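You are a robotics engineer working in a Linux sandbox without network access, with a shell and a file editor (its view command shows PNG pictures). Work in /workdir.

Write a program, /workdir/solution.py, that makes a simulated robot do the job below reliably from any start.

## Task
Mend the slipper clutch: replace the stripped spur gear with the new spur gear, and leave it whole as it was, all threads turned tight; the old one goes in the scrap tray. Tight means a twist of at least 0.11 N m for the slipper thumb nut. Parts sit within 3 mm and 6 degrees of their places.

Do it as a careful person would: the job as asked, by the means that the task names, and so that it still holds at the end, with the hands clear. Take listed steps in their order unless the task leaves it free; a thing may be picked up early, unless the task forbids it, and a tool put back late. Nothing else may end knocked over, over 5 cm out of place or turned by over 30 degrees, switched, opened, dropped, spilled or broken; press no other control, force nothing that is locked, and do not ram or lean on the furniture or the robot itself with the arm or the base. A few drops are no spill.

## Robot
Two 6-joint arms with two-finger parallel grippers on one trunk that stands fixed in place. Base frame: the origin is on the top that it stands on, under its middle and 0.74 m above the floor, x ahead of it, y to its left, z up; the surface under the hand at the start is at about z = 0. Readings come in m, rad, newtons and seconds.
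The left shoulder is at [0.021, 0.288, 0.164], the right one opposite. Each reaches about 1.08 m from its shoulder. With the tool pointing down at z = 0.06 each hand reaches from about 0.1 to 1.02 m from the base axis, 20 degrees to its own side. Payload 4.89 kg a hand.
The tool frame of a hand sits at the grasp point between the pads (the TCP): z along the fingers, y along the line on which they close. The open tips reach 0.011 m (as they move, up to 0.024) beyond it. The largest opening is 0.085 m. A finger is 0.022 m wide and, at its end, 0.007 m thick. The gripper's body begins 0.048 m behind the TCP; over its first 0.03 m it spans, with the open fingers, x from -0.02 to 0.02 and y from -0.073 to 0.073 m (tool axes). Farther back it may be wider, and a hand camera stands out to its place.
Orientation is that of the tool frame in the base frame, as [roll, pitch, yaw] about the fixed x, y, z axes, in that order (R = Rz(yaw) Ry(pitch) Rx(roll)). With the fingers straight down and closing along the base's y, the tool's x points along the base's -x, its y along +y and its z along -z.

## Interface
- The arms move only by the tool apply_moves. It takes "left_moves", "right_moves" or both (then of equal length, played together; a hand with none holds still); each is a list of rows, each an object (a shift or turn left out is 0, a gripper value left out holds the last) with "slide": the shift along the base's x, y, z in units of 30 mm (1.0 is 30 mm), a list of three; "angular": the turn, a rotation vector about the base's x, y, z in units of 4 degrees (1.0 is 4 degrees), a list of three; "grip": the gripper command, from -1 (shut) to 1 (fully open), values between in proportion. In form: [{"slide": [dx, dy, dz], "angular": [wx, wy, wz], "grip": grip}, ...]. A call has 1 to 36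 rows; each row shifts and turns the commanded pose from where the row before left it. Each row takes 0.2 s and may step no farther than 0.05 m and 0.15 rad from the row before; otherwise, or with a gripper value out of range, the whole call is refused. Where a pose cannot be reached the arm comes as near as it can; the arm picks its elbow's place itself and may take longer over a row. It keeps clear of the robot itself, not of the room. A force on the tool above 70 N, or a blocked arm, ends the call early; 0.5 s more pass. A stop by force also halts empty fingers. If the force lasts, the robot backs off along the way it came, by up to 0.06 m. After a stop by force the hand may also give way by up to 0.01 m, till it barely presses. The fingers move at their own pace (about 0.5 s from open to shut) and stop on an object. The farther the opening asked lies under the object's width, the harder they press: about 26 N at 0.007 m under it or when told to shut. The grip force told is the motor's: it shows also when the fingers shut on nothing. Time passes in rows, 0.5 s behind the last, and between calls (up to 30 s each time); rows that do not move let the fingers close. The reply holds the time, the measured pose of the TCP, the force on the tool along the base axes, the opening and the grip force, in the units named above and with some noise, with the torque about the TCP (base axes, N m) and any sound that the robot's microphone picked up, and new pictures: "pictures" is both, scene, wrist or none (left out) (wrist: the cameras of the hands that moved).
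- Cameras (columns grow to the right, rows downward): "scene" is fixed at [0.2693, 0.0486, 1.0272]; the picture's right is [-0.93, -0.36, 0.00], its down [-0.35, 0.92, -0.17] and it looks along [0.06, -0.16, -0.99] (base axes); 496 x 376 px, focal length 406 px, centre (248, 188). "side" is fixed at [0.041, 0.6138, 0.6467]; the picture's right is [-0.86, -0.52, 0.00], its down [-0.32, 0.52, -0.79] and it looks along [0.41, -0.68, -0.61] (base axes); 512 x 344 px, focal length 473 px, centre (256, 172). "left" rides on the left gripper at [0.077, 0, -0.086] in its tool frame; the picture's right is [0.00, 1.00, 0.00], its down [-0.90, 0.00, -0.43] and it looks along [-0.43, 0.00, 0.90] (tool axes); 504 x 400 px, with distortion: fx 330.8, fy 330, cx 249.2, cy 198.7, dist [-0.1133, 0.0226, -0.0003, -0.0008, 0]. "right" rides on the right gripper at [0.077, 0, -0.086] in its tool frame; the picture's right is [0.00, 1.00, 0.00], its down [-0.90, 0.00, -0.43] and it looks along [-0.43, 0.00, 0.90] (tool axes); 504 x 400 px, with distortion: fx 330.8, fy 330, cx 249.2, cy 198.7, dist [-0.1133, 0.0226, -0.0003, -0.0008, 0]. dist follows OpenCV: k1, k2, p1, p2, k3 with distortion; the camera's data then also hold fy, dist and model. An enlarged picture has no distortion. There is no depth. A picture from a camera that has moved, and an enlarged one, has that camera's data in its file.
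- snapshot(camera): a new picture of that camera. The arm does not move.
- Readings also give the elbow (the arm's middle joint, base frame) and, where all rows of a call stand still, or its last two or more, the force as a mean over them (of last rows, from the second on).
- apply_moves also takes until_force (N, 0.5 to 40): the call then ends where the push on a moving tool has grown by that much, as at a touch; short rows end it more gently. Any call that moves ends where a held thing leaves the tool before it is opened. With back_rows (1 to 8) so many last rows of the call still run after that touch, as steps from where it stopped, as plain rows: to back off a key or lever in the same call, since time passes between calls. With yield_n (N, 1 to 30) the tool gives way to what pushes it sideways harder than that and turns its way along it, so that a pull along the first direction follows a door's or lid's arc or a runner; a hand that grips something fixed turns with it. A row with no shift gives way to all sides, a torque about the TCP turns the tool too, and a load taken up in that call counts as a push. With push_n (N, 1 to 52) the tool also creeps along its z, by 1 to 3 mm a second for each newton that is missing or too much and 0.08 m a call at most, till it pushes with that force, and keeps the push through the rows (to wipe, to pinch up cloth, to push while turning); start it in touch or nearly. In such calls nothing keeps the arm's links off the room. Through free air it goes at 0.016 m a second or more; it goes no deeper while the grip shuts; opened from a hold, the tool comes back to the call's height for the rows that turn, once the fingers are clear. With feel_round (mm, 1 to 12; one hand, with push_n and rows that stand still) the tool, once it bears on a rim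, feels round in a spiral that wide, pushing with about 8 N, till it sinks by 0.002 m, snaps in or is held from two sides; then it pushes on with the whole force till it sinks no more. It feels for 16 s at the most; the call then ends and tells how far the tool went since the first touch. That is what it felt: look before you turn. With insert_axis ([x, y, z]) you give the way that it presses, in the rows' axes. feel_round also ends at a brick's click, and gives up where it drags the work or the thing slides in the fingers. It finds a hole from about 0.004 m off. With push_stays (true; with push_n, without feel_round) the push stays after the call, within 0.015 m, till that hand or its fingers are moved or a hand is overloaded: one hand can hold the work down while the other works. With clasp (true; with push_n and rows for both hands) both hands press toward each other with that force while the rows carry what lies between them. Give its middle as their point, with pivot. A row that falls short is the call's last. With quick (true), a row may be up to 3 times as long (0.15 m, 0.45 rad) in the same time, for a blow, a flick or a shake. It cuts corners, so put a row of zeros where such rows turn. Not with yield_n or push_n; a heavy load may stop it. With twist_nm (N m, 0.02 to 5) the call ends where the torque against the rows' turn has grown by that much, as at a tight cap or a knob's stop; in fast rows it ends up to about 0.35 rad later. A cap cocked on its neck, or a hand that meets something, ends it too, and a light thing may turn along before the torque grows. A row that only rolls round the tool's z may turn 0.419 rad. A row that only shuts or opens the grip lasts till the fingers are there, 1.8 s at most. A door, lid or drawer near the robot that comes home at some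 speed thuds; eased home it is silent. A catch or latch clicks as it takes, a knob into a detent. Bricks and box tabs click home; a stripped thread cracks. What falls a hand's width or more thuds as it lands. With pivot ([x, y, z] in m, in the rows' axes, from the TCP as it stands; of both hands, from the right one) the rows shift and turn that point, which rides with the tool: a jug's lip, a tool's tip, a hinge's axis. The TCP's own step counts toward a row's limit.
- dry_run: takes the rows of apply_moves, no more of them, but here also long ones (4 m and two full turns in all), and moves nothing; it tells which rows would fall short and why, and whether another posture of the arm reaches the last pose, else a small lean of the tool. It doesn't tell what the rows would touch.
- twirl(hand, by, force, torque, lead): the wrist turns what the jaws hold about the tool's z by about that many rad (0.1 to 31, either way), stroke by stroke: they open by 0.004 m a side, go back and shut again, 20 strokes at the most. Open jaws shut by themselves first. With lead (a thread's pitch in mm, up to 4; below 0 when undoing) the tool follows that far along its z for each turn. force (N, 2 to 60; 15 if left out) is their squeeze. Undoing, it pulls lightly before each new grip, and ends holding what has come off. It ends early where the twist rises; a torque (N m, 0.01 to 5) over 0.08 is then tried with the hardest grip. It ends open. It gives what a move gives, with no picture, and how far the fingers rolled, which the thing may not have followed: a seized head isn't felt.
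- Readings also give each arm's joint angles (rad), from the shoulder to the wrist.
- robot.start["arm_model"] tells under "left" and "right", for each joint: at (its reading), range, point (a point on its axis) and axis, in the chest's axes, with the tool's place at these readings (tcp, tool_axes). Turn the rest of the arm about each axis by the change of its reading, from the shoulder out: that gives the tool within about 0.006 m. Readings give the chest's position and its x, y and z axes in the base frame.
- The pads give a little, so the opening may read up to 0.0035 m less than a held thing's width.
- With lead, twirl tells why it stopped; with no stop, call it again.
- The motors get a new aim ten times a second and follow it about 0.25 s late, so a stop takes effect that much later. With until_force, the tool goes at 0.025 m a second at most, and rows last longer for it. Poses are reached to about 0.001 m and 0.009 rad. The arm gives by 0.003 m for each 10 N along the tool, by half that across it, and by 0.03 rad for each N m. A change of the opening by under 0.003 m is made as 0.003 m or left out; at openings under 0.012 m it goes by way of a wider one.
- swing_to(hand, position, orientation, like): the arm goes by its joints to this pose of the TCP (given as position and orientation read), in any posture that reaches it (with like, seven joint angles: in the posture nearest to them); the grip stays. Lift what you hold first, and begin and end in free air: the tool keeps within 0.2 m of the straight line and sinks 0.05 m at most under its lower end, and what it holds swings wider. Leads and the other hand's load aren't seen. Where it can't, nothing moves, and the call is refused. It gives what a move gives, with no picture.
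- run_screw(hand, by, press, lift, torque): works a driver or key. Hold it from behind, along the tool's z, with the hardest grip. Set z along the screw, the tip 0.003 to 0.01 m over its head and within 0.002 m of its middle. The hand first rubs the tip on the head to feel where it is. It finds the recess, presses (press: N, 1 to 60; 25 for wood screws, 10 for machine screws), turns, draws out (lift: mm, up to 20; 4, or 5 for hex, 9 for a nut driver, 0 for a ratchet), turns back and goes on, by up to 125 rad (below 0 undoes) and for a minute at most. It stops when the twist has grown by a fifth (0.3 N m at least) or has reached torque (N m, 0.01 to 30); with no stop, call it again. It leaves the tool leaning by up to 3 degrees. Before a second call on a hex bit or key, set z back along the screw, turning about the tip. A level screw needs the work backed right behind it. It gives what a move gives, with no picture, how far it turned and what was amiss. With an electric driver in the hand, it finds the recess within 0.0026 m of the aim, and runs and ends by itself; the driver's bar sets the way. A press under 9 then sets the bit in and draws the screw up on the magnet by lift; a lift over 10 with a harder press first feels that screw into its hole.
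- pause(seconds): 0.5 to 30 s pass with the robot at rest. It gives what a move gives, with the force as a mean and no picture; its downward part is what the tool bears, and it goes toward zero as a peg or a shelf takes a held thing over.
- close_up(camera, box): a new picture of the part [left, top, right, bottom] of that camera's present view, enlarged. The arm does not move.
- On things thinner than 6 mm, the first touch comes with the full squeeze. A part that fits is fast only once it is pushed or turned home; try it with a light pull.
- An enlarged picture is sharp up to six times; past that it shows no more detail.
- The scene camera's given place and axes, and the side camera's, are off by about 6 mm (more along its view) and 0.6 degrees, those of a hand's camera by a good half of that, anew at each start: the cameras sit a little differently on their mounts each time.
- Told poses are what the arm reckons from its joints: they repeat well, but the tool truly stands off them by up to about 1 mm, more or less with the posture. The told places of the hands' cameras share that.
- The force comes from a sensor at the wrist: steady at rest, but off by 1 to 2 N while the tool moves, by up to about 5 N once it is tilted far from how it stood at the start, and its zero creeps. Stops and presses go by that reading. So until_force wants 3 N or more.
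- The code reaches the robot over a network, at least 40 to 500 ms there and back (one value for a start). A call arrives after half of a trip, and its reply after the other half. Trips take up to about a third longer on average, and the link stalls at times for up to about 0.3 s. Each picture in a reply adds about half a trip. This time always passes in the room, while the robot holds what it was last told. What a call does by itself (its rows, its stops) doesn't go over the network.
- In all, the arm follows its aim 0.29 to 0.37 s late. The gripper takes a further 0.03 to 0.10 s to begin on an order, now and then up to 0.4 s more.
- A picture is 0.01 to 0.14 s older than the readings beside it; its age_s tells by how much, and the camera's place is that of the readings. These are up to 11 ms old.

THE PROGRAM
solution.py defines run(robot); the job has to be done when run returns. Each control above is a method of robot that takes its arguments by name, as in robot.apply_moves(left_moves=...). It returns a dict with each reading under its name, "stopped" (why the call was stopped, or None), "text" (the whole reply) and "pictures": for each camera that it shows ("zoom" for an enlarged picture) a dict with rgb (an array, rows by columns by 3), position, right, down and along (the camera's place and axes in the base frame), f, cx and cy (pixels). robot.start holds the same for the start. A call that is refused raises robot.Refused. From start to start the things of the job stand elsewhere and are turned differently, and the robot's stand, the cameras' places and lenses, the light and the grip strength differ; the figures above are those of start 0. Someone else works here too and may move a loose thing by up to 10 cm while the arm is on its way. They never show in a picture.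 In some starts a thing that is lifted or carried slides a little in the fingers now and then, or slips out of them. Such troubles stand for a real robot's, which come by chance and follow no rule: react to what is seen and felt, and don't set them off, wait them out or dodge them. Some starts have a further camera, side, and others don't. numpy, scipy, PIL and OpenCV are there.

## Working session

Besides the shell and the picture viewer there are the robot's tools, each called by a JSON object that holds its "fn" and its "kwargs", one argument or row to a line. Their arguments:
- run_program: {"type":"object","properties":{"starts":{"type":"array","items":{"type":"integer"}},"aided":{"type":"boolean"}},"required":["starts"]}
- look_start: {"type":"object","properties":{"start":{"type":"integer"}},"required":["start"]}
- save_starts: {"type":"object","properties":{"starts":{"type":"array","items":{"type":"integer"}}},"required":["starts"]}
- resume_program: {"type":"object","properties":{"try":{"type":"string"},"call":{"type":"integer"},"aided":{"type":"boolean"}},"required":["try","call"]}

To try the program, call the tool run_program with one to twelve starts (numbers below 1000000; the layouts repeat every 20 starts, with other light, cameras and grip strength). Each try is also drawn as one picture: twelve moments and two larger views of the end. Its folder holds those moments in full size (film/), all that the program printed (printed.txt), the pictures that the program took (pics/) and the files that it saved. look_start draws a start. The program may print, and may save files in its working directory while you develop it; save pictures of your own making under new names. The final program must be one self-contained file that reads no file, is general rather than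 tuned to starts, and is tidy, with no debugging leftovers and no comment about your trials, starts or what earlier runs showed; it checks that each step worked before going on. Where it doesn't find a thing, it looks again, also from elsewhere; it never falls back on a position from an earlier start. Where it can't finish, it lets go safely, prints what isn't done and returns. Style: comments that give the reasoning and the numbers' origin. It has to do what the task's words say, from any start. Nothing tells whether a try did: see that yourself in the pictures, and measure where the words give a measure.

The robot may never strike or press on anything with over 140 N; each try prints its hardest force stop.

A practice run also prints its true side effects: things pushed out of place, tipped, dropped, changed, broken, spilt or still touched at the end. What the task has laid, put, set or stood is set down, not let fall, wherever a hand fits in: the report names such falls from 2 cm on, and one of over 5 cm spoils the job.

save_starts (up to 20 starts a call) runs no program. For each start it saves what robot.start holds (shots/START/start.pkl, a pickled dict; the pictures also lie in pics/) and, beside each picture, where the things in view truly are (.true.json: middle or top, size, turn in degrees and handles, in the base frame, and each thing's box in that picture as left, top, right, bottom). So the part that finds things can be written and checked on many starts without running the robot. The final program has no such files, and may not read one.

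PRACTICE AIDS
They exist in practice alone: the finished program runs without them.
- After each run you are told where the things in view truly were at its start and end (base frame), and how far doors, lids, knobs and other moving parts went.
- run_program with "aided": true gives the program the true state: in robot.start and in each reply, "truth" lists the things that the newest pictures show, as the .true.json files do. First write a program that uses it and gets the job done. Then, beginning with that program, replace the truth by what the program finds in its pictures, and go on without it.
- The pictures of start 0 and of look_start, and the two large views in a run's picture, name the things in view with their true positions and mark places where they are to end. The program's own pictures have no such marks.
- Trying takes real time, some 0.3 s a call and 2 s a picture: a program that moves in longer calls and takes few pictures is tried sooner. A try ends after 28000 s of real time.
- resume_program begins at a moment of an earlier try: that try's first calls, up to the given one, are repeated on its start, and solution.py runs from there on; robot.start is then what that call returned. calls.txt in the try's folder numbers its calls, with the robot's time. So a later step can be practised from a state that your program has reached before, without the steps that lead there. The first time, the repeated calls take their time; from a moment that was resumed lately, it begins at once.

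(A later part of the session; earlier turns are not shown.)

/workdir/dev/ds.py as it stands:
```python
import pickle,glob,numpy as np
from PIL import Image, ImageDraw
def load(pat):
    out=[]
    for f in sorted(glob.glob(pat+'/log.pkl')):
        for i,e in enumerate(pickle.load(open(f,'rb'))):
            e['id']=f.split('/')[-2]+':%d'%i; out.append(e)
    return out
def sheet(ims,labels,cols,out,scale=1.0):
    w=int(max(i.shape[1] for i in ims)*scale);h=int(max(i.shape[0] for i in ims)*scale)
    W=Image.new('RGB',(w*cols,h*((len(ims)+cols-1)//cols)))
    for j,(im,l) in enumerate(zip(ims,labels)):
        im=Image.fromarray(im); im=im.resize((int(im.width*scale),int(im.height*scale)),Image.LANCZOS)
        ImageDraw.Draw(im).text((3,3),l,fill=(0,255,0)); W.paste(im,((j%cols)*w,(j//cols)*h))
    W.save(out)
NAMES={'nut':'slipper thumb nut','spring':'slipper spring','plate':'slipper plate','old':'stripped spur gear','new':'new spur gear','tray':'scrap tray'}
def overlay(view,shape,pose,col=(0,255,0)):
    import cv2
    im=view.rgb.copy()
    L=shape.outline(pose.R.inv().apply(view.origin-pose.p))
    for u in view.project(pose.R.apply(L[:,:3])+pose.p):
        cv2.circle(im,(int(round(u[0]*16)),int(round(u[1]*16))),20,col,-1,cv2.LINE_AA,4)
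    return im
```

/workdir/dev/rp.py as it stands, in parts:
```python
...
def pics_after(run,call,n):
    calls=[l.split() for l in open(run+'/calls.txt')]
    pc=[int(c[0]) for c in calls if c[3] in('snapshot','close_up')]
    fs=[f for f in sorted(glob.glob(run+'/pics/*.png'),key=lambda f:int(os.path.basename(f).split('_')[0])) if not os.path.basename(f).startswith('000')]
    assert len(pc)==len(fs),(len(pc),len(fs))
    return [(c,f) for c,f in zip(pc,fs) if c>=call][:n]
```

{"fn": "run_program", "kwargs": {
  "starts": [300,301,302,303,304,305,306,307,308,309,310,311]
}}

```text
start 300: the program ran to its end; ended at 869 s after 350 calls; force stops 0; side effects: none; picture: runs/045_start300/film.png
truly, at the start (base frame, m): new spur gear middle [0.262, 0.117, 0.02], turned -90.0 degrees; slipper plate middle [0.262, -0.018, 0.093], turned -90.0 degrees; slipper spring middle [0.262, -0.018, 0.105], turned -90.0 degrees; slipper thumb nut middle [0.262, -0.018, 0.119], turned -90.0 degrees; stripped spur gear middle [0.262, -0.018, 0.085], turned -90.0 degrees; scrap tray top [0.262, -0.178, 0.013], turned -90.0 degrees; leaflet middle [0.517, 0.057, 0.133], turned -88.0 degrees; scrap tray middle [0.262, -0.178, 0.018], turned -90.0 degrees; clamped gearbox middle [0.254, -0.022, 0.065], turned -90.0 degrees; repair board middle [0.262, -0.018, 0.012], turned -90.0 degrees
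truly, at the end (base frame, m): new spur gear middle [0.262, -0.018, 0.085], turned -91.0 degrees; slipper plate middle [0.262, -0.018, 0.093], turned -105.0 degrees; slipper spring middle [0.263, -0.019, 0.105], turned -91.0 degrees; slipper thumb nut middle [0.262, -0.018, 0.119], turned 44.0 degrees; stripped spur gear middle [0.261, -0.178, 0.016], turned -1.0 degrees; scrap tray top [0.262, -0.178, 0.013], turned -90.0 degrees; clamped gearbox middle [0.254, -0.021, 0.065], turned -91.0 degrees; leaflet middle [0.517, 0.057, 0.133], turned -88.0 degrees; repair board middle [0.262, -0.018, 0.012], turned -90.0 degrees; scrap tray middle [0.262, -0.178, 0.018], turned -90.0 degrees
fitting the plate: the plate slipped out of the fingers
The clutch is mended, with its thumb nut tightened to 0.20 N m.

start 301: the program ran to its end; ended at 800 s after 331 calls; force stops 0; side effects: none; picture: runs/045_start301/film.png
truly, at the start (base frame, m): new spur gear middle [0.212, 0.117, 0.02], turned -90.0 degrees; slipper plate middle [0.212, -0.018, 0.093], turned -90.0 degrees; slipper spring middle [0.212, -0.018, 0.105], turned -90.0 degrees; slipper thumb nut middle [0.212, -0.018, 0.119], turned -90.0 degrees; stripped spur gear middle [0.212, -0.018, 0.085], turned -90.0 degrees; scrap tray top [0.212, -0.178, 0.013], turned -90.0 degrees; leaflet middle [0.473, -0.027, 0.133], turned -96.0 degrees
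truly, at the end (base frame, m): new spur gear middle [0.212, -0.018, 0.085], turned -90.0 degrees; slipper plate middle [0.213, -0.018, 0.093], turned -91.0 degrees; slipper spring middle [0.213, -0.018, 0.105], turned -91.0 degrees; slipper thumb nut middle [0.212, -0.018, 0.119], turned 61.0 degrees; stripped spur gear middle [0.211, -0.18, 0.016], turned -1.0 degrees; scrap tray top [0.212, -0.179, 0.013], turned -90.0 degrees; clamped gearbox middle [0.204, -0.022, 0.065], turned -90.0 degrees; leaflet middle [0.473, -0.027, 0.133], turned -96.0 degrees; repair board middle [0.212, -0.018, 0.012], turned -90.0 degrees; scrap tray middle [0.212, -0.179, 0.018], turned -90.0 degrees
The clutch is mended, with its thumb nut tightened to 0.18 N m.

start 302: the program ran to its end; ended at 806 s after 321 calls; force stops 0; side effects: none; picture: runs/045_start302/film.png
truly, at the start (base frame, m): new spur gear middle [0.312, 0.217, 0.02], turned -90.0 degrees; slipper plate middle [0.312, 0.082, 0.093], turned -90.0 degrees; slipper spring middle [0.312, 0.082, 0.105], turned -90.0 degrees; slipper thumb nut middle [0.312, 0.082, 0.119], turned -90.0 degrees; stripped spur gear middle [0.312, 0.082, 0.085], turned -90.0 degrees; scrap tray top [0.312, -0.078, 0.013], turned -90.0 degrees; leaflet middle [0.559, 0.176, 0.133], turned -85.0 degrees; scrap tray middle [0.312, -0.078, 0.018], turned -90.0 degrees; clamped gearbox middle [0.304, 0.078, 0.065], turned -90.0 degrees; repair board middle [0.312, 0.082, 0.012], turned -90.0 degrees
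truly, at the end (base frame, m): new spur gear middle [0.313, 0.082, 0.085], turned -90.0 degrees; slipper plate middle [0.313, 0.082, 0.093], turned -90.0 degrees; slipper spring middle [0.313, 0.082, 0.105], turned -90.0 degrees; slipper thumb nut middle [0.312, 0.082, 0.119], turned 56.0 degrees; stripped spur gear middle [0.311, -0.079, 0.016], turned 0.0 degrees; scrap tray top [0.312, -0.078, 0.013], turned -90.0 degrees; clamped gearbox middle [0.304, 0.078, 0.065], turned -90.0 degrees; leaflet middle [0.559, 0.176, 0.133], turned -85.0 degrees; repair board middle [0.312, 0.082, 0.012], turned -90.0 degrees; scrap tray middle [0.312, -0.078, 0.018], turned -90.0 degrees
The clutch is mended, with its thumb nut tightened to 0.19 N m.

start 303: the program ran to its end; ended at 803 s after 316 calls; force stops 0; side effects: none; picture: runs/045_start303/film.png
truly, at the start (base frame, m): new spur gear middle [0.212, 0.067, 0.02], turned -90.0 degrees; slipper plate middle [0.212, -0.068, 0.093], turned -90.0 degrees; slipper spring middle [0.212, -0.068, 0.105], turned -90.0 degrees; slipper thumb nut middle [0.212, -0.068, 0.119], turned -90.0 degrees; stripped spur gear middle [0.212, -0.068, 0.085], turned -90.0 degrees; scrap tray top [0.212, -0.228, 0.013], turned -90.0 degrees; leaflet middle [0.469, -0.166, 0.133], turned -97.0 degrees; scrap tray middle [0.212, -0.228, 0.018], turned -90.0 degrees
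truly, at the end (base frame, m): new spur gear middle [0.212, -0.068, 0.085], turned -90.0 degrees; slipper plate middle [0.212, -0.068, 0.093], turned -90.0 degrees; slipper spring middle [0.212, -0.069, 0.105], turned -90.0 degrees; slipper thumb nut middle [0.211, -0.068, 0.119], turned -120.0 degrees; stripped spur gear middle [0.212, -0.227, 0.016], turned 180.0 degrees; scrap tray top [0.212, -0.227, 0.013], turned -90.0 degrees; clamped gearbox middle [0.203, -0.072, 0.065], turned -90.0 degrees; leaflet middle [0.469, -0.166, 0.133], turned -97.0 degrees; repair board middle [0.212, -0.068, 0.012], turned -90.0 degrees; scrap tray middle [0.212, -0.227, 0.018], turned -90.0 degrees
The clutch is mended, with its thumb nut tightened to 0.17 N m.

start 304: the program ran to its end; ended at 905 s after 310 calls; force stops 0; side effects: none; picture: runs/045_start304/film.png
truly, at the start (base frame, m): new spur gear middle [0.162, 0.117, 0.02], turned -90.0 degrees; slipper plate middle [0.162, -0.018, 0.093], turned -90.0 degrees; slipper spring middle [0.162, -0.018, 0.105], turned -90.0 degrees; slipper thumb nut middle [0.162, -0.018, 0.119], turned -90.0 degrees; stripped spur gear middle [0.162, -0.018, 0.085], turned -90.0 degrees; scrap tray top [0.162, -0.178, 0.013], turned -90.0 degrees; leaflet middle [0.435, 0.084, 0.133], turned -103.0 degrees
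truly, at the end (base frame, m): new spur gear middle [0.162, -0.017, 0.085], turned -91.0 degrees; slipper plate middle [0.162, -0.017, 0.093], turned -91.0 degrees; slipper spring middle [0.161, -0.017, 0.105], turned -69.0 degrees; slipper thumb nut middle [0.161, -0.017, 0.119], turned -125.0 degrees; stripped spur gear middle [0.161, -0.178, 0.016], turned 0.0 degrees; scrap tray top [0.162, -0.178, 0.013], turned -90.0 degrees; clamped gearbox middle [0.153, -0.021, 0.065], turned -91.0 degrees; repair board middle [0.162, -0.018, 0.012], turned -90.0 degrees; leaflet middle [0.435, 0.084, 0.133], turned -103.0 degrees; scrap tray middle [0.162, -0.178, 0.018], turned -90.0 degrees
The clutch is mended, with its thumb nut tightened to 0.18 N m.

start 305: the program ran to its end; ended at 806 s after 342 calls; force stops 0; side effects: none; picture: runs/045_start305/film.png
truly, at the start (base frame, m): new spur gear middle [0.162, 0.217, 0.02], turned -90.0 degrees; slipper plate middle [0.162, 0.082, 0.093], turned -90.0 degrees; slipper thumb nut middle [0.162, 0.082, 0.119], turned -90.0 degrees; stripped spur gear middle [0.162, 0.082, 0.085], turned -90.0 degrees; scrap tray top [0.162, -0.078, 0.013], turned -90.0 degrees; leaflet middle [0.451, 0.085, 0.133], turned -86.0 degrees; clamped gearbox middle [0.154, 0.078, 0.065], turned -90.0 degrees; scrap tray middle [0.162, -0.078, 0.018], turned -90.0 degrees
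truly, at the end (base frame, m): new spur gear middle [0.162, 0.082, 0.085], turned -90.0 degrees; slipper plate middle [0.161, 0.083, 0.093], turned -90.0 degrees; slipper thumb nut middle [0.161, 0.082, 0.119], turned 52.0 degrees; stripped spur gear middle [0.16, -0.078, 0.016], turned 1.0 degrees; scrap tray top [0.162, -0.078, 0.013], turned -90.0 degrees; clamped gearbox middle [0.153, 0.078, 0.065], turned -90.0 degrees; repair board middle [0.162, 0.082, 0.012], turned -90.0 degrees; leaflet middle [0.451, 0.085, 0.133], turned -86.0 degrees; scrap tray middle [0.162, -0.078, 0.018], turned -90.0 degrees
The clutch is mended, with its thumb nut tightened to 0.25 N m.

start 306: the program ran to its end; ended at 888 s after 320 calls; force stops 0; side effects: none; picture: runs/045_start306/film.png
truly, at the start (base frame, m): new spur gear middle [0.162, 0.167, 0.02], turned -90.0 degrees; slipper plate middle [0.162, 0.032, 0.093], turned -90.0 degrees; slipper thumb nut middle [0.162, 0.032, 0.119], turned -90.0 degrees; stripped spur gear middle [0.162, 0.032, 0.085], turned -90.0 degrees; scrap tray top [0.162, -0.128, 0.013], turned -90.0 degrees; leaflet middle [0.425, 0.037, 0.133], turned -84.0 degrees; clamped gearbox middle [0.154, 0.028, 0.065], turned -90.0 degrees; scrap tray middle [0.162, -0.128, 0.018], turned -90.0 degrees; repair board middle [0.162, 0.032, 0.012], turned -90.0 degrees
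truly, at the end (base frame, m): new spur gear middle [0.161, 0.033, 0.085], turned -90.0 degrees; slipper plate middle [0.161, 0.033, 0.093], turned -99.0 degrees; slipper thumb nut middle [0.161, 0.033, 0.119], turned 42.0 degrees; stripped spur gear middle [0.162, -0.128, 0.016], turned -1.0 degrees; scrap tray top [0.162, -0.128, 0.013], turned -90.0 degrees; clamped gearbox middle [0.153, 0.029, 0.065], turned -90.0 degrees; leaflet middle [0.425, 0.037, 0.133], turned -84.0 degrees; repair board middle [0.162, 0.032, 0.012], turned -90.0 degrees; scrap tray middle [0.162, -0.128, 0.018], turned -90.0 degrees
The clutch is mended, with its thumb nut tightened to 0.17 N m.

start 307: the program ran to its end; ended at 861 s after 345 calls; force stops 0; side effects: none; picture: runs/045_start307/film.png
truly, at the start (base frame, m): new spur gear middle [0.262, 0.117, 0.02], turned -90.0 degrees; slipper plate middle [0.262, -0.018, 0.093], turned -90.0 degrees; slipper spring middle [0.262, -0.018, 0.105], turned -90.0 degrees; slipper thumb nut middle [0.262, -0.018, 0.119], turned -90.0 degrees; stripped spur gear middle [0.262, -0.018, 0.085], turned -90.0 degrees; scrap tray top [0.262, -0.178, 0.013], turned -90.0 degrees; leaflet middle [0.547, 0.012, 0.133], turned -94.0 degrees; scrap tray middle [0.262, -0.178, 0.018], turned -90.0 degrees; clamped gearbox middle [0.254, -0.022, 0.065], turned -90.0 degrees
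truly, at the end (base frame, m): new spur gear middle [0.261, -0.018, 0.085], turned -90.0 degrees; slipper plate middle [0.262, -0.018, 0.093], turned -86.0 degrees; slipper spring middle [0.262, -0.018, 0.105], turned -91.0 degrees; slipper thumb nut middle [0.262, -0.018, 0.119], turned 64.0 degrees; stripped spur gear middle [0.258, -0.178, 0.016], turned 1.0 degrees; scrap tray top [0.262, -0.178, 0.013], turned -90.0 degrees; clamped gearbox middle [0.254, -0.022, 0.065], turned -90.0 degrees; repair board middle [0.262, -0.018, 0.012], turned -90.0 degrees; leaflet middle [0.547, 0.012, 0.133], turned -94.0 degrees; scrap tray middle [0.262, -0.178, 0.018], turned -90.0 degrees
fitting the plate: the plate is not where it should be
The clutch is mended, with its thumb nut tightened to 0.19 N m.

start 308: the program ran to its end; ended at 825 s after 354 calls; force stops 0; side effects: none; picture: runs/045_start308/film.png
truly, at the start (base frame, m): new spur gear middle [0.162, 0.167, 0.02], turned -90.0 degrees; slipper plate middle [0.162, 0.032, 0.093], turned -90.0 degrees; slipper spring middle [0.162, 0.032, 0.105], turned -90.0 degrees; slipper thumb nut middle [0.162, 0.032, 0.119], turned -90.0 degrees; stripped spur gear middle [0.162, 0.032, 0.085], turned -90.0 degrees; scrap tray top [0.162, -0.128, 0.013], turned -90.0 degrees; leaflet middle [0.411, 0.147, 0.133], turned -84.0 degrees
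truly, at the end (base frame, m): new spur gear middle [0.163, 0.033, 0.085], turned -90.0 degrees; slipper plate middle [0.163, 0.033, 0.093], turned -89.0 degrees; slipper spring middle [0.164, 0.033, 0.105], turned -69.0 degrees; slipper thumb nut middle [0.162, 0.033, 0.119], turned 68.0 degrees; stripped spur gear middle [0.162, -0.127, 0.016], turned 0.0 degrees; scrap tray top [0.162, -0.128, 0.013], turned -90.0 degrees; clamped gearbox middle [0.154, 0.029, 0.065], turned -90.0 degrees; leaflet middle [0.411, 0.147, 0.133], turned -84.0 degrees; repair board middle [0.162, 0.032, 0.012], turned -90.0 degrees; scrap tray middle [0.162, -0.128, 0.018], turned -90.0 degrees
taking off the thumb nut: the hand was stopped on its way
The clutch is mended, with its thumb nut tightened to 0.20 N m.

start 309: the program ran to its end; ended at 854 s after 316 calls; force stops 0; side effects: none; picture: runs/045_start309/film.png
truly, at the start (base frame, m): new spur gear middle [0.262, 0.167, 0.02], turned -90.0 degrees; slipper plate middle [0.262, 0.032, 0.093], turned -90.0 degrees; slipper thumb nut middle [0.262, 0.032, 0.119], turned -90.0 degrees; stripped spur gear middle [0.262, 0.032, 0.085], turned -90.0 degrees; scrap tray top [0.262, -0.128, 0.013], turned -90.0 degrees; leaflet middle [0.493, 0.123, 0.133], turned -93.0 degrees; scrap tray middle [0.262, -0.128, 0.018], turned -90.0 degrees
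truly, at the end (base frame, m): new spur gear middle [0.262, 0.032, 0.085], turned -91.0 degrees; slipper plate middle [0.262, 0.032, 0.093], turned -90.0 degrees; slipper thumb nut middle [0.262, 0.032, 0.119], turned 66.0 degrees; stripped spur gear middle [0.261, -0.128, 0.016], turned -1.0 degrees; scrap tray top [0.262, -0.128, 0.013], turned -90.0 degrees; clamped gearbox middle [0.254, 0.028, 0.065], turned -90.0 degrees; leaflet middle [0.493, 0.123, 0.133], turned -93.0 degrees; repair board middle [0.262, 0.032, 0.012], turned -90.0 degrees; scrap tray middle [0.262, -0.128, 0.018], turned -90.0 degrees
The clutch is mended, with its thumb nut tightened to 0.17 N m.

start 310: the program ran to its end; ended at 808 s after 313 calls; force stops 0; side effects: none; picture: runs/045_start310/film.png
truly, at the start (base frame, m): new spur gear middle [0.312, 0.117, 0.02], turned -90.0 degrees; slipper plate middle [0.312, -0.018, 0.093], turned -90.0 degrees; slipper thumb nut middle [0.312, -0.018, 0.119], turned -90.0 degrees; stripped spur gear middle [0.312, -0.018, 0.085], turned -90.0 degrees; scrap tray top [0.312, -0.178, 0.013], turned -90.0 degrees; leaflet middle [0.535, 0.083, 0.133], turned -92.0 degrees; scrap tray middle [0.312, -0.178, 0.018], turned -90.0 degrees; clamped gearbox middle [0.304, -0.022, 0.065], turned -90.0 degrees; repair board middle [0.312, -0.018, 0.012], turned -90.0 degrees
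truly, at the end (base frame, m): new spur gear middle [0.313, -0.018, 0.085], turned -90.0 degrees; slipper plate middle [0.313, -0.018, 0.093], turned -90.0 degrees; slipper spring middle [0.313, -0.018, 0.105], turned -90.0 degrees; slipper thumb nut middle [0.313, -0.018, 0.119], turned 55.0 degrees; stripped spur gear middle [0.311, -0.178, 0.016], turned 0.0 degrees; scrap tray top [0.312, -0.178, 0.013], turned -90.0 degrees; clamped gearbox middle [0.305, -0.022, 0.065], turned -90.0 degrees; leaflet middle [0.535, 0.083, 0.133], turned -92.0 degrees; repair board middle [0.312, -0.018, 0.012], turned -90.0 degrees; scrap tray middle [0.312, -0.178, 0.018], turned -90.0 degrees
The clutch is mended, with its thumb nut tightened to 0.19 N m.

start 311: the program ran to its end; ended at 837 s after 315 calls; force stops 0; side effects: none; picture: runs/045_start311/film.png
truly, at the start (base frame, m): new spur gear middle [0.312, 0.217, 0.02], turned -90.0 degrees; slipper plate middle [0.312, 0.082, 0.093], turned -90.0 degrees; slipper thumb nut middle [0.312, 0.082, 0.119], turned -90.0 degrees; stripped spur gear middle [0.312, 0.082, 0.085], turned -90.0 degrees; scrap tray top [0.312, -0.078, 0.013], turned -90.0 degrees; leaflet middle [0.581, 0.149, 0.133], turned -78.0 degrees; scrap tray middle [0.312, -0.078, 0.018], turned -90.0 degrees; clamped gearbox middle [0.304, 0.078, 0.065], turned -90.0 degrees
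truly, at the end (base frame, m): new spur gear middle [0.311, 0.082, 0.085], turned -90.0 degrees; slipper plate middle [0.311, 0.083, 0.093], turned -90.0 degrees; slipper spring middle [0.311, 0.082, 0.105], turned -90.0 degrees; slipper thumb nut middle [0.312, 0.082, 0.119], turned 53.0 degrees; stripped spur gear middle [0.311, -0.077, 0.016], turned -1.0 degrees; scrap tray top [0.312, -0.077, 0.013], turned -90.0 degrees; clamped gearbox middle [0.303, 0.078, 0.065], turned -90.0 degrees; leaflet middle [0.581, 0.149, 0.133], turned -78.0 degrees; repair board middle [0.312, 0.082, 0.012], turned -90.0 degrees; scrap tray middle [0.312, -0.077, 0.018], turned -90.0 degrees
The clutch is mended, with its thumb nut tightened to 0.21 N m.
```

```bash
cd /workdir; python3 dev/endsheet.py 045; cat dev/endsheet.py; grep -n "" runs/045_start308/calls.txt | sed -n 50,110p | cut -c1-160
```

```text
import sys; sys.path.insert(0,'/workdir/dev')
from rp import *
# for each try: the nut over the spring just before it goes on, and the last overview
ims=[]
for run in sorted(glob.glob('runs/%s_*'%sys.argv[1])):
    calls=[l.split() for l in open(run+'/calls.txt')]
    tw=[int(c[0]) for c in calls if c[3]=='twirl']
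    first=next(b for a,b in zip(tw,tw[1:]) if b-a>60)
    fs=pics_after(run,0,999)
    a=[f for c,f in fs if c<first and 'zoom' in f][-2]
    b=[f for c,f in fs if 'left' in f][-1]
    A=cv2.resize(pic(a)['rgb'],(252,200)); B=cv2.resize(pic(b)['rgb'][30:230,50:450],(400,200))
    im=np.hstack([A,B]); cv2.putText(im,run.split('start')[1],(5,20),0,0.7,(0,255,0),2); ims.append(im)
while len(ims)%2: ims.append(ims[0]*0)
Image.fromarray(np.vstack([np.hstack(ims[i:i+2]) for i in range(0,len(ims),2)])).save('/tmp/end.png')
50:50 61.7 s close_up
51:51 62.0 s dry_run
52:52 64.3 s apply_moves
53:53 64.5 s close_up
54:54 66.2 s dry_run
55:55 69.4 s apply_moves
56:56 70.8 s apply_moves
57:57 71.7 s apply_moves
58:58 72.7 s apply_moves
59:59 72.8 s close_up
60:60 76.2 s apply_moves
61:61 76.4 s close_up
62:62 77.6 s apply_moves
63:63 78.6 s apply_moves
64:64 79.6 s apply_moves
65:65 80.5 s apply_moves
66:66 142.7 s twirl
67:67 144.3 s apply_moves
68:68 144.4 s close_up
69:69 145.7 s apply_moves
70:70 146.6 s apply_moves
71:71 217.6 s twirl
72:72 219.2 s apply_moves
73:73 219.3 s close_up
74:74 220.6 s apply_moves
75:75 221.5 s apply_moves
76:76 222.4 s apply_moves
77:77 223.4 s apply_moves
78:78 224.4 s apply_moves
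79:79 225.5 s apply_moves
80:80 226.7 s apply_moves
81:81 227.8 s apply_moves
82:82 229.0 s apply_moves
83:83 230.2 s apply_moves
84:84 231.6 s apply_moves
85:85 231.9 s dry_run
86:86 235.2 s apply_moves
87:87 235.4 s close_up
88:88 235.7 s dry_run
89:89 239.4 s apply_moves
90:90 239.6 s close_up
91:91 239.8 s dry_run
92:92 242.2 s apply_moves
93:93 242.3 s close_up
94:94 243.7 s dry_run
95:95 246.9 s apply_moves
96:96 248.2 s apply_moves
97:97 249.2 s apply_moves
98:98 249.3 s close_up
99:99 252.8 s apply_moves
100:100 252.9 s close_up
101:101 254.2 s apply_moves
102:102 276.4 s twirl
103:103 277.4 s apply_moves
104:104 280.1 s apply_moves
105:105 280.3 s dry_run
106:106 285.7 s apply_moves
107:107 285.9 s close_up
108:108 286.9 s apply_moves
109:109 292.7 s apply_moves
110:110 296.5 s apply_moves
```

View /tmp/end.png

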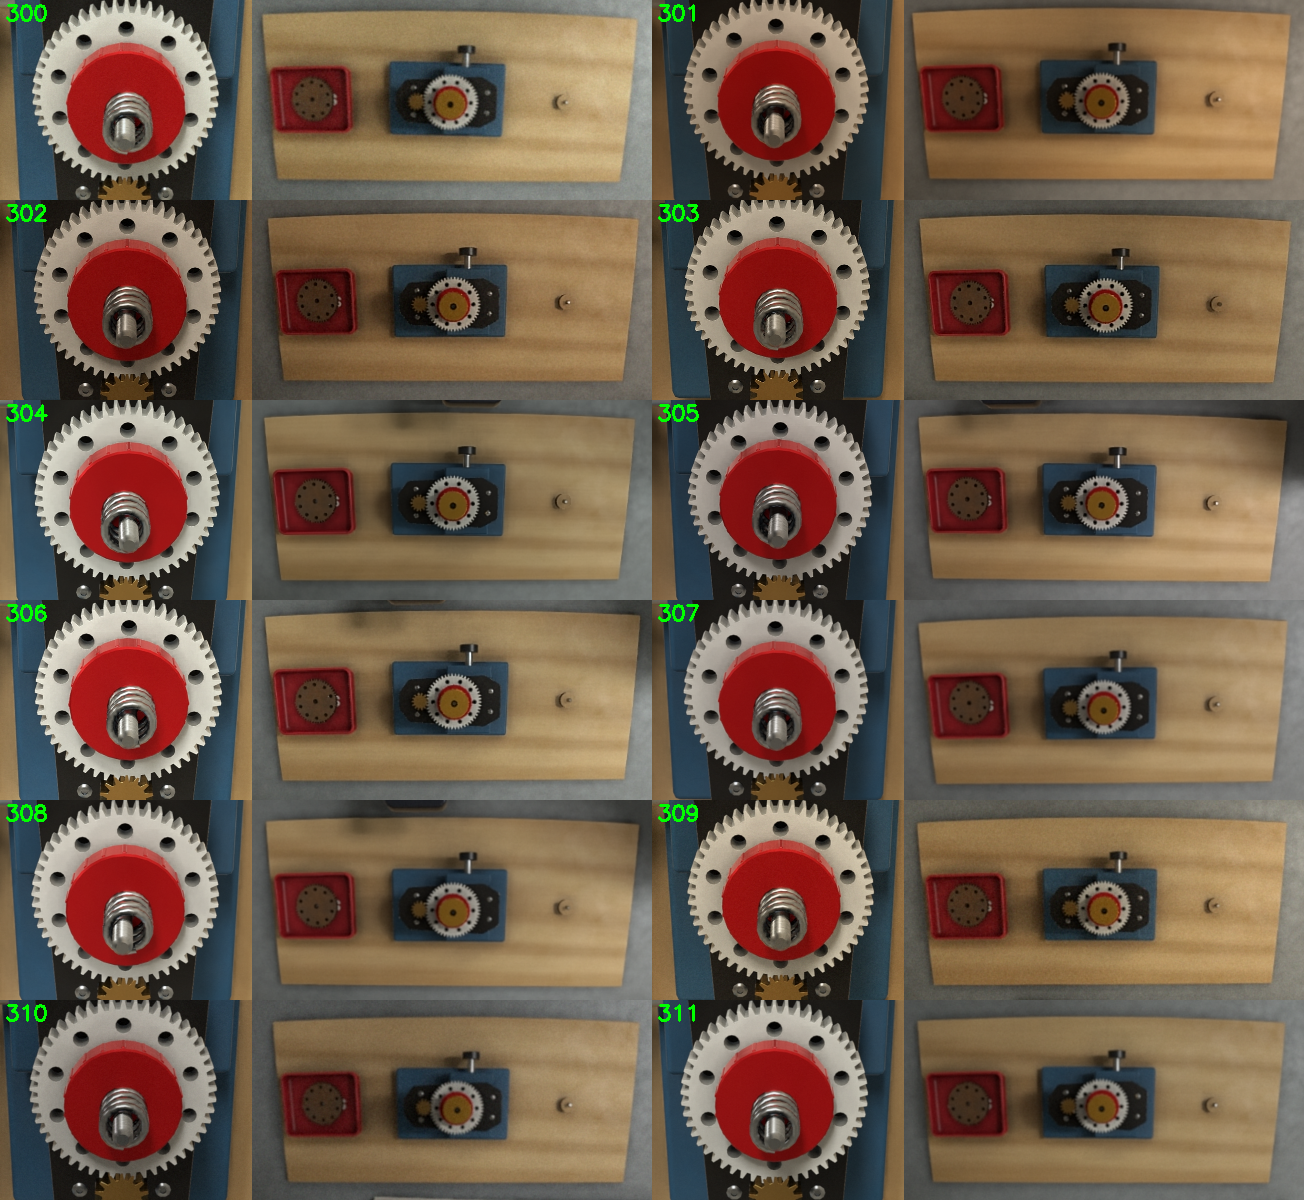

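{"fn": "run_program", "kwargs": {
  "starts": [312,313,314,315,316,317,318,319,48321,377465,650110,912347]
}}

```text
start 312: the program ran to its end; ended at 807 s after 319 calls; force stops 0; side effects: none; picture: runs/046_start312/film.png
truly, at the start (base frame, m): new spur gear middle [0.212, 0.217, 0.02], turned -90.0 degrees; slipper plate middle [0.212, 0.082, 0.093], turned -90.0 degrees; slipper thumb nut middle [0.212, 0.082, 0.119], turned -90.0 degrees; stripped spur gear middle [0.212, 0.082, 0.085], turned -90.0 degrees; scrap tray top [0.212, -0.078, 0.013], turned -90.0 degrees; leaflet middle [0.461, 0.152, 0.133], turned -96.0 degrees
truly, at the end (base frame, m): new spur gear middle [0.212, 0.082, 0.085], turned -90.0 degrees; slipper plate middle [0.212, 0.083, 0.093], turned -90.0 degrees; slipper thumb nut middle [0.212, 0.083, 0.119], turned 52.0 degrees; stripped spur gear middle [0.21, -0.077, 0.016], turned -11.0 degrees; scrap tray top [0.212, -0.078, 0.013], turned -90.0 degrees; clamped gearbox middle [0.204, 0.079, 0.065], turned -90.0 degrees; leaflet middle [0.461, 0.152, 0.133], turned -96.0 degrees; repair board middle [0.212, 0.082, 0.012], turned -90.0 degrees; scrap tray middle [0.212, -0.078, 0.018], turned -90.0 degrees
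The clutch is mended, with its thumb nut tightened to 0.18 N m.

start 313: the program ran to its end; ended at 812 s after 308 calls; force stops 0; side effects: none; picture: runs/046_start313/film.png
truly, at the start (base frame, m): new spur gear middle [0.262, 0.217, 0.02], turned -90.0 degrees; slipper plate middle [0.262, 0.082, 0.093], turned -90.0 degrees; slipper thumb nut middle [0.262, 0.082, 0.119], turned -90.0 degrees; stripped spur gear middle [0.262, 0.082, 0.085], turned -90.0 degrees; scrap tray top [0.262, -0.078, 0.013], turned -90.0 degrees; leaflet middle [0.537, 0.02, 0.133], turned -99.0 degrees; scrap tray middle [0.262, -0.078, 0.018], turned -90.0 degrees; clamped gearbox middle [0.254, 0.078, 0.065], turned -90.0 degrees; repair board middle [0.262, 0.082, 0.012], turned -90.0 degrees
truly, at the end (base frame, m): new spur gear middle [0.262, 0.082, 0.085], turned -90.0 degrees; slipper plate middle [0.262, 0.082, 0.093], turned -89.0 degrees; slipper thumb nut middle [0.261, 0.082, 0.119], turned 59.0 degrees; stripped spur gear middle [0.26, -0.076, 0.016], turned -1.0 degrees; scrap tray top [0.262, -0.077, 0.013], turned -90.0 degrees; clamped gearbox middle [0.253, 0.078, 0.065], turned -90.0 degrees; repair board middle [0.262, 0.082, 0.012], turned -90.0 degrees; leaflet middle [0.537, 0.02, 0.133], turned -99.0 degrees; scrap tray middle [0.262, -0.077, 0.018], turned -90.0 degrees
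The clutch is mended, with its thumb nut tightened to 0.19 N m.

start 314: the program ran to its end; ended at 785 s after 316 calls; force stops 0; side effects: none; picture: runs/046_start314/film.png
truly, at the start (base frame, m): new spur gear middle [0.262, 0.217, 0.02], turned -90.0 degrees; slipper plate middle [0.262, 0.082, 0.093], turned -90.0 degrees; slipper thumb nut middle [0.262, 0.082, 0.119], turned -90.0 degrees; stripped spur gear middle [0.262, 0.082, 0.085], turned -90.0 degrees; scrap tray top [0.262, -0.078, 0.013], turned -90.0 degrees; leaflet middle [0.494, 0.152, 0.133], turned -87.0 degrees; clamped gearbox middle [0.254, 0.078, 0.065], turned -90.0 degrees
truly, at the end (base frame, m): new spur gear middle [0.261, 0.082, 0.085], turned -91.0 degrees; slipper plate middle [0.261, 0.082, 0.093], turned -91.0 degrees; slipper thumb nut middle [0.261, 0.082, 0.119], turned 37.0 degrees; stripped spur gear middle [0.261, -0.078, 0.016], turned 0.0 degrees; scrap tray top [0.262, -0.078, 0.013], turned -90.0 degrees; clamped gearbox middle [0.253, 0.078, 0.065], turned -91.0 degrees; leaflet middle [0.494, 0.152, 0.133], turned -87.0 degrees; repair board middle [0.262, 0.082, 0.012], turned -90.0 degrees; scrap tray middle [0.262, -0.078, 0.018], turned -90.0 degrees
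The clutch is mended, with its thumb nut tightened to 0.18 N m.

start 315: the program ran to its end; ended at 811 s after 324 calls; force stops 0; side effects: none; picture: runs/046_start315/film.png
truly, at the start (base frame, m): new spur gear middle [0.212, 0.217, 0.02], turned -90.0 degrees; slipper plate middle [0.212, 0.082, 0.093], turned -90.0 degrees; slipper thumb nut middle [0.212, 0.082, 0.119], turned -90.0 degrees; stripped spur gear middle [0.212, 0.082, 0.085], turned -90.0 degrees; scrap tray top [0.212, -0.078, 0.013], turned -90.0 degrees; leaflet middle [0.464, 0.134, 0.133], turned -88.0 degrees; clamped gearbox middle [0.204, 0.078, 0.065], turned -90.0 degrees; scrap tray middle [0.212, -0.078, 0.018], turned -90.0 degrees; repair board middle [0.212, 0.082, 0.012], turned -90.0 degrees
truly, at the end (base frame, m): new spur gear middle [0.211, 0.082, 0.085], turned -91.0 degrees; slipper plate middle [0.21, 0.082, 0.093], turned -90.0 degrees; slipper thumb nut middle [0.211, 0.082, 0.119], turned 52.0 degrees; stripped spur gear middle [0.21, -0.077, 0.016], turned -1.0 degrees; scrap tray top [0.212, -0.077, 0.013], turned -90.0 degrees; clamped gearbox middle [0.203, 0.078, 0.065], turned -91.0 degrees; leaflet middle [0.464, 0.134, 0.133], turned -88.0 degrees; repair board middle [0.212, 0.082, 0.012], turned -90.0 degrees; scrap tray middle [0.212, -0.077, 0.018], turned -90.0 degrees
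The clutch is mended, with its thumb nut tightened to 0.20 N m.

start 316: the program ran to its end; ended at 847 s after 325 calls; force stops 0; side effects: none; picture: runs/046_start316/film.png
truly, at the start (base frame, m): new spur gear middle [0.262, 0.067, 0.02], turned -90.0 degrees; slipper plate middle [0.262, -0.068, 0.093], turned -90.0 degrees; slipper thumb nut middle [0.262, -0.068, 0.119], turned -90.0 degrees; stripped spur gear middle [0.262, -0.068, 0.085], turned -90.0 degrees; scrap tray top [0.262, -0.228, 0.013], turned -90.0 degrees; leaflet middle [0.491, -0.194, 0.133], turned -93.0 degrees; clamped gearbox middle [0.254, -0.072, 0.065], turned -90.0 degrees
truly, at the end (base frame, m): new spur gear middle [0.262, -0.067, 0.085], turned -90.0 degrees; slipper plate middle [0.262, -0.067, 0.093], turned -90.0 degrees; slipper thumb nut middle [0.262, -0.067, 0.119], turned 61.0 degrees; stripped spur gear middle [0.262, -0.228, 0.016], turned -1.0 degrees; scrap tray top [0.262, -0.228, 0.013], turned -90.0 degrees; clamped gearbox middle [0.254, -0.071, 0.065], turned -90.0 degrees; leaflet middle [0.491, -0.194, 0.133], turned -93.0 degrees; repair board middle [0.262, -0.068, 0.012], turned -90.0 degrees; scrap tray middle [0.262, -0.228, 0.018], turned -90.0 degrees
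The clutch is mended, with its thumb nut tightened to 0.19 N m.

start 317: the program ran to its end; ended at 820 s after 326 calls; force stops 0; side effects: none; picture: runs/046_start317/film.png
truly, at the start (base frame, m): new spur gear middle [0.312, 0.167, 0.02], turned -90.0 degrees; slipper plate middle [0.312, 0.032, 0.093], turned -90.0 degrees; slipper thumb nut middle [0.312, 0.032, 0.119], turned -90.0 degrees; stripped spur gear middle [0.312, 0.032, 0.085], turned -90.0 degrees; scrap tray top [0.312, -0.128, 0.013], turned -90.0 degrees; leaflet middle [0.536, 0.016, 0.133], turned -93.0 degrees; scrap tray middle [0.312, -0.128, 0.018], turned -90.0 degrees; clamped gearbox middle [0.304, 0.028, 0.065], turned -90.0 degrees
truly, at the end (base frame, m): new spur gear middle [0.312, 0.033, 0.085], turned -90.0 degrees; slipper plate middle [0.312, 0.033, 0.093], turned -90.0 degrees; slipper spring middle [0.311, 0.032, 0.105], turned -91.0 degrees; slipper thumb nut middle [0.312, 0.033, 0.119], turned 59.0 degrees; stripped spur gear middle [0.31, -0.128, 0.016], turned 0.0 degrees; scrap tray top [0.312, -0.128, 0.013], turned -90.0 degrees; leaflet middle [0.536, 0.016, 0.133], turned -93.0 degrees; clamped gearbox middle [0.304, 0.029, 0.065], turned -90.0 degrees; repair board middle [0.312, 0.033, 0.012], turned -90.0 degrees; scrap tray middle [0.312, -0.128, 0.018], turned -90.0 degrees
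The clutch is mended, with its thumb nut tightened to 0.20 N m.

start 318: the program ran to its end; ended at 777 s after 331 calls; force stops 0; side effects: none; picture: runs/046_start318/film.png
truly, at the start (base frame, m): new spur gear middle [0.312, 0.067, 0.02], turned -90.0 degrees; slipper plate middle [0.312, -0.068, 0.093], turned -90.0 degrees; slipper thumb nut middle [0.312, -0.068, 0.119], turned -90.0 degrees; stripped spur gear middle [0.312, -0.068, 0.085], turned -90.0 degrees; scrap tray top [0.312, -0.228, 0.013], turned -90.0 degrees; leaflet middle [0.592, -0.091, 0.133], turned -97.0 degrees; clamped gearbox middle [0.304, -0.072, 0.065], turned -90.0 degrees; repair board middle [0.312, -0.068, 0.012], turned -90.0 degrees
truly, at the end (base frame, m): new spur gear middle [0.311, -0.066, 0.085], turned -90.0 degrees; slipper plate middle [0.311, -0.066, 0.093], turned -103.0 degrees; slipper thumb nut middle [0.311, -0.066, 0.119], turned 56.0 degrees; stripped spur gear middle [0.309, -0.227, 0.016], turned -1.0 degrees; scrap tray top [0.312, -0.227, 0.013], turned -90.0 degrees; clamped gearbox middle [0.303, -0.07, 0.065], turned -90.0 degrees; repair board middle [0.312, -0.067, 0.012], turned -90.0 degrees; leaflet middle [0.592, -0.091, 0.133], turned -97.0 degrees; scrap tray middle [0.312, -0.227, 0.018], turned -90.0 degrees
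The clutch is mended, with its thumb nut tightened to 0.20 N m.

start 319: the program ran to its end; ended at 806 s after 323 calls; force stops 0; side effects: none; picture: runs/046_start319/film.png
truly, at the start (base frame, m): new spur gear middle [0.212, 0.217, 0.02], turned -90.0 degrees; slipper plate middle [0.212, 0.082, 0.093], turned -90.0 degrees; slipper thumb nut middle [0.212, 0.082, 0.119], turned -90.0 degrees; stripped spur gear middle [0.212, 0.082, 0.085], turned -90.0 degrees; scrap tray top [0.212, -0.078, 0.013], turned -90.0 degrees; leaflet middle [0.48, 0.048, 0.133], turned -90.0 degrees
truly, at the end (base frame, m): new spur gear middle [0.212, 0.082, 0.085], turned -90.0 degrees; slipper plate middle [0.212, 0.082, 0.093], turned -91.0 degrees; slipper thumb nut middle [0.212, 0.082, 0.119], turned 62.0 degrees; stripped spur gear middle [0.211, -0.078, 0.016], turned -1.0 degrees; scrap tray top [0.212, -0.078, 0.013], turned -90.0 degrees; clamped gearbox middle [0.204, 0.078, 0.065], turned -90.0 degrees; leaflet middle [0.48, 0.048, 0.133], turned -90.0 degrees; repair board middle [0.212, 0.082, 0.012], turned -90.0 degrees; scrap tray middle [0.212, -0.078, 0.018], turned -90.0 degrees
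The clutch is mended, with its thumb nut tightened to 0.19 N m.

start 48321: the program ran to its end; ended at 803 s after 334 calls; force stops 0; side effects: none; picture: runs/046_start48321/film.png
truly, at the start (base frame, m): new spur gear middle [0.212, 0.117, 0.02], turned -90.0 degrees; slipper plate middle [0.212, -0.018, 0.093], turned -90.0 degrees; slipper thumb nut middle [0.212, -0.018, 0.119], turned -90.0 degrees; stripped spur gear middle [0.212, -0.018, 0.085], turned -90.0 degrees; scrap tray top [0.212, -0.178, 0.013], turned -90.0 degrees; leaflet middle [0.473, -0.026, 0.133], turned -96.0 degrees
truly, at the end (base frame, m): new spur gear middle [0.212, -0.018, 0.085], turned -90.0 degrees; slipper plate middle [0.212, -0.018, 0.093], turned -91.0 degrees; slipper thumb nut middle [0.212, -0.018, 0.119], turned 66.0 degrees; stripped spur gear middle [0.21, -0.177, 0.016], turned 0.0 degrees; scrap tray top [0.212, -0.177, 0.013], turned -90.0 degrees; clamped gearbox middle [0.204, -0.022, 0.065], turned -90.0 degrees; leaflet middle [0.473, -0.026, 0.133], turned -96.0 degrees; repair board middle [0.212, -0.018, 0.012], turned -90.0 degrees; scrap tray middle [0.212, -0.177, 0.018], turned -90.0 degrees
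The clutch is mended, with its thumb nut tightened to 0.18 N m.

start 377465: the program ran to its end; ended at 784 s after 340 calls; force stops 0; side effects: none; picture: runs/046_start377465/film.png
truly, at the start (base frame, m): new spur gear middle [0.162, 0.217, 0.02], turned -90.0 degrees; slipper plate middle [0.162, 0.082, 0.093], turned -90.0 degrees; slipper thumb nut middle [0.162, 0.082, 0.119], turned -90.0 degrees; stripped spur gear middle [0.162, 0.082, 0.085], turned -90.0 degrees; scrap tray top [0.162, -0.078, 0.013], turned -90.0 degrees; leaflet middle [0.451, 0.085, 0.133], turned -86.0 degrees; clamped gearbox middle [0.154, 0.078, 0.065], turned -90.0 degrees; scrap tray middle [0.162, -0.078, 0.018], turned -90.0 degrees; repair board middle [0.162, 0.082, 0.012], turned -90.0 degrees
truly, at the end (base frame, m): new spur gear middle [0.162, 0.083, 0.085], turned -90.0 degrees; slipper plate middle [0.162, 0.083, 0.093], turned -90.0 degrees; slipper thumb nut middle [0.162, 0.083, 0.119], turned 60.0 degrees; stripped spur gear middle [0.16, -0.078, 0.016], turned 1.0 degrees; scrap tray top [0.162, -0.077, 0.013], turned -90.0 degrees; clamped gearbox middle [0.154, 0.079, 0.065], turned -90.0 degrees; repair board middle [0.162, 0.082, 0.012], turned -90.0 degrees; leaflet middle [0.451, 0.085, 0.133], turned -86.0 degrees; scrap tray middle [0.162, -0.077, 0.018], turned -90.0 degrees
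The clutch is mended, with its thumb nut tightened to 0.19 N m.

start 650110: the program ran to its end; ended at 961 s after 350 calls; force stops 0; side effects: none; picture: runs/046_start650110/film.png
truly, at the start (base frame, m): new spur gear middle [0.312, 0.117, 0.02], turned -90.0 degrees; slipper plate middle [0.312, -0.018, 0.093], turned -90.0 degrees; slipper thumb nut middle [0.312, -0.018, 0.119], turned -90.0 degrees; stripped spur gear middle [0.312, -0.018, 0.085], turned -90.0 degrees; scrap tray top [0.312, -0.178, 0.013], turned -90.0 degrees; leaflet middle [0.535, 0.083, 0.133], turned -92.0 degrees; clamped gearbox middle [0.304, -0.022, 0.065], turned -90.0 degrees; repair board middle [0.312, -0.018, 0.012], turned -90.0 degrees
truly, at the end (base frame, m): new spur gear middle [0.312, -0.018, 0.085], turned -90.0 degrees; slipper plate middle [0.312, -0.018, 0.093], turned -90.0 degrees; slipper thumb nut middle [0.312, -0.018, 0.119], turned 44.0 degrees; stripped spur gear middle [0.311, -0.177, 0.016], turned -9.0 degrees; scrap tray top [0.312, -0.177, 0.013], turned -90.0 degrees; clamped gearbox middle [0.304, -0.022, 0.065], turned -90.0 degrees; leaflet middle [0.535, 0.083, 0.133], turned -92.0 degrees; repair board middle [0.312, -0.018, 0.012], turned -90.0 degrees; scrap tray middle [0.312, -0.177, 0.018], turned -90.0 degrees
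fitting the spring: the spring is not where it should be
The clutch is mended, with its thumb nut tightened to 0.20 N m.

start 912347: the program ran to its end; ended at 920 s after 327 calls; force stops 0; side effects: none; picture: runs/046_start912347/film.png
truly, at the start (base frame, m): new spur gear middle [0.262, 0.117, 0.02], turned -90.0 degrees; slipper plate middle [0.262, -0.018, 0.093], turned -90.0 degrees; slipper spring middle [0.262, -0.018, 0.105], turned -90.0 degrees; slipper thumb nut middle [0.262, -0.018, 0.119], turned -90.0 degrees; stripped spur gear middle [0.262, -0.018, 0.085], turned -90.0 degrees; scrap tray top [0.262, -0.178, 0.013], turned -90.0 degrees; leaflet middle [0.547, 0.012, 0.133], turned -94.0 degrees; scrap tray middle [0.262, -0.178, 0.018], turned -90.0 degrees
truly, at the end (base frame, m): new spur gear middle [0.262, -0.018, 0.085], turned -90.0 degrees; slipper plate middle [0.262, -0.018, 0.093], turned -90.0 degrees; slipper spring middle [0.262, -0.018, 0.105], turned -90.0 degrees; slipper thumb nut middle [0.262, -0.018, 0.119], turned 61.0 degrees; stripped spur gear middle [0.262, -0.177, 0.016], turned 0.0 degrees; scrap tray top [0.262, -0.177, 0.013], turned -90.0 degrees; clamped gearbox middle [0.254, -0.022, 0.065], turned -90.0 degrees; repair board middle [0.262, -0.018, 0.012], turned -90.0 degrees; leaflet middle [0.547, 0.012, 0.133], turned -94.0 degrees; scrap tray middle [0.262, -0.177, 0.018], turned -90.0 degrees
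The clutch is mended, with its thumb nut tightened to 0.23 N m.
```

```bash
cd /workdir; python3 dev/endsheet.py 046; cmp solution.py dev/main.py && cmp solution.py runs/046_start312/solution.py && echo same; cat runs/04[56]_*/printed.txt | sort | uniq -c; ls runs/045_start300/film
cat > /tmp/t11.py <<'EOF'
import sys; sys.path.insert(0,'dev')
from rp import *
# what the pictures show round the three set-backs
rows=[]
for run in ('runs/045_start300','runs/045_start307','runs/046_start650110'):
    fs=pics_after(run,0,999)
    lefts=[i for i,(c,f) in enumerate(fs) if 'left' in f]
    print(run,[(fs[i][0]) for i in lefts])
EOF
python3 /tmp/t11.py
```

```text
same
      3 The clutch is mended, with its thumb nut tightened to 0.17 N m.
      5 The clutch is mended, with its thumb nut tightened to 0.18 N m.
      7 The clutch is mended, with its thumb nut tightened to 0.19 N m.
      6 The clutch is mended, with its thumb nut tightened to 0.20 N m.
      1 The clutch is mended, with its thumb nut tightened to 0.21 N m.
      1 The clutch is mended, with its thumb nut tightened to 0.23 N m.
      1 The clutch is mended, with its thumb nut tightened to 0.25 N m.
      1 fitting the plate: the plate is not where it should be
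      1 fitting the plate: the plate slipped out of the fingers
      1 fitting the spring: the spring is not where it should be
      1 taking off the thumb nut: the hand was stopped on its way
00_0s.png
01_18s.png
02_38s.png
03_62s.png
04_147s.png
05_281s.png
06_337s.png
07_397s.png
08_467s.png
09_585s.png
10_722s.png
11_869s.png
runs/045_start300 [7, 26, 28, 30, 32, 34, 37, 41, 210, 347]
runs/045_start307 [7, 26, 28, 30, 32, 34, 37, 41, 205, 342]
runs/046_start650110 [7, 26, 28, 30, 32, 34, 37, 41, 237, 347]
```

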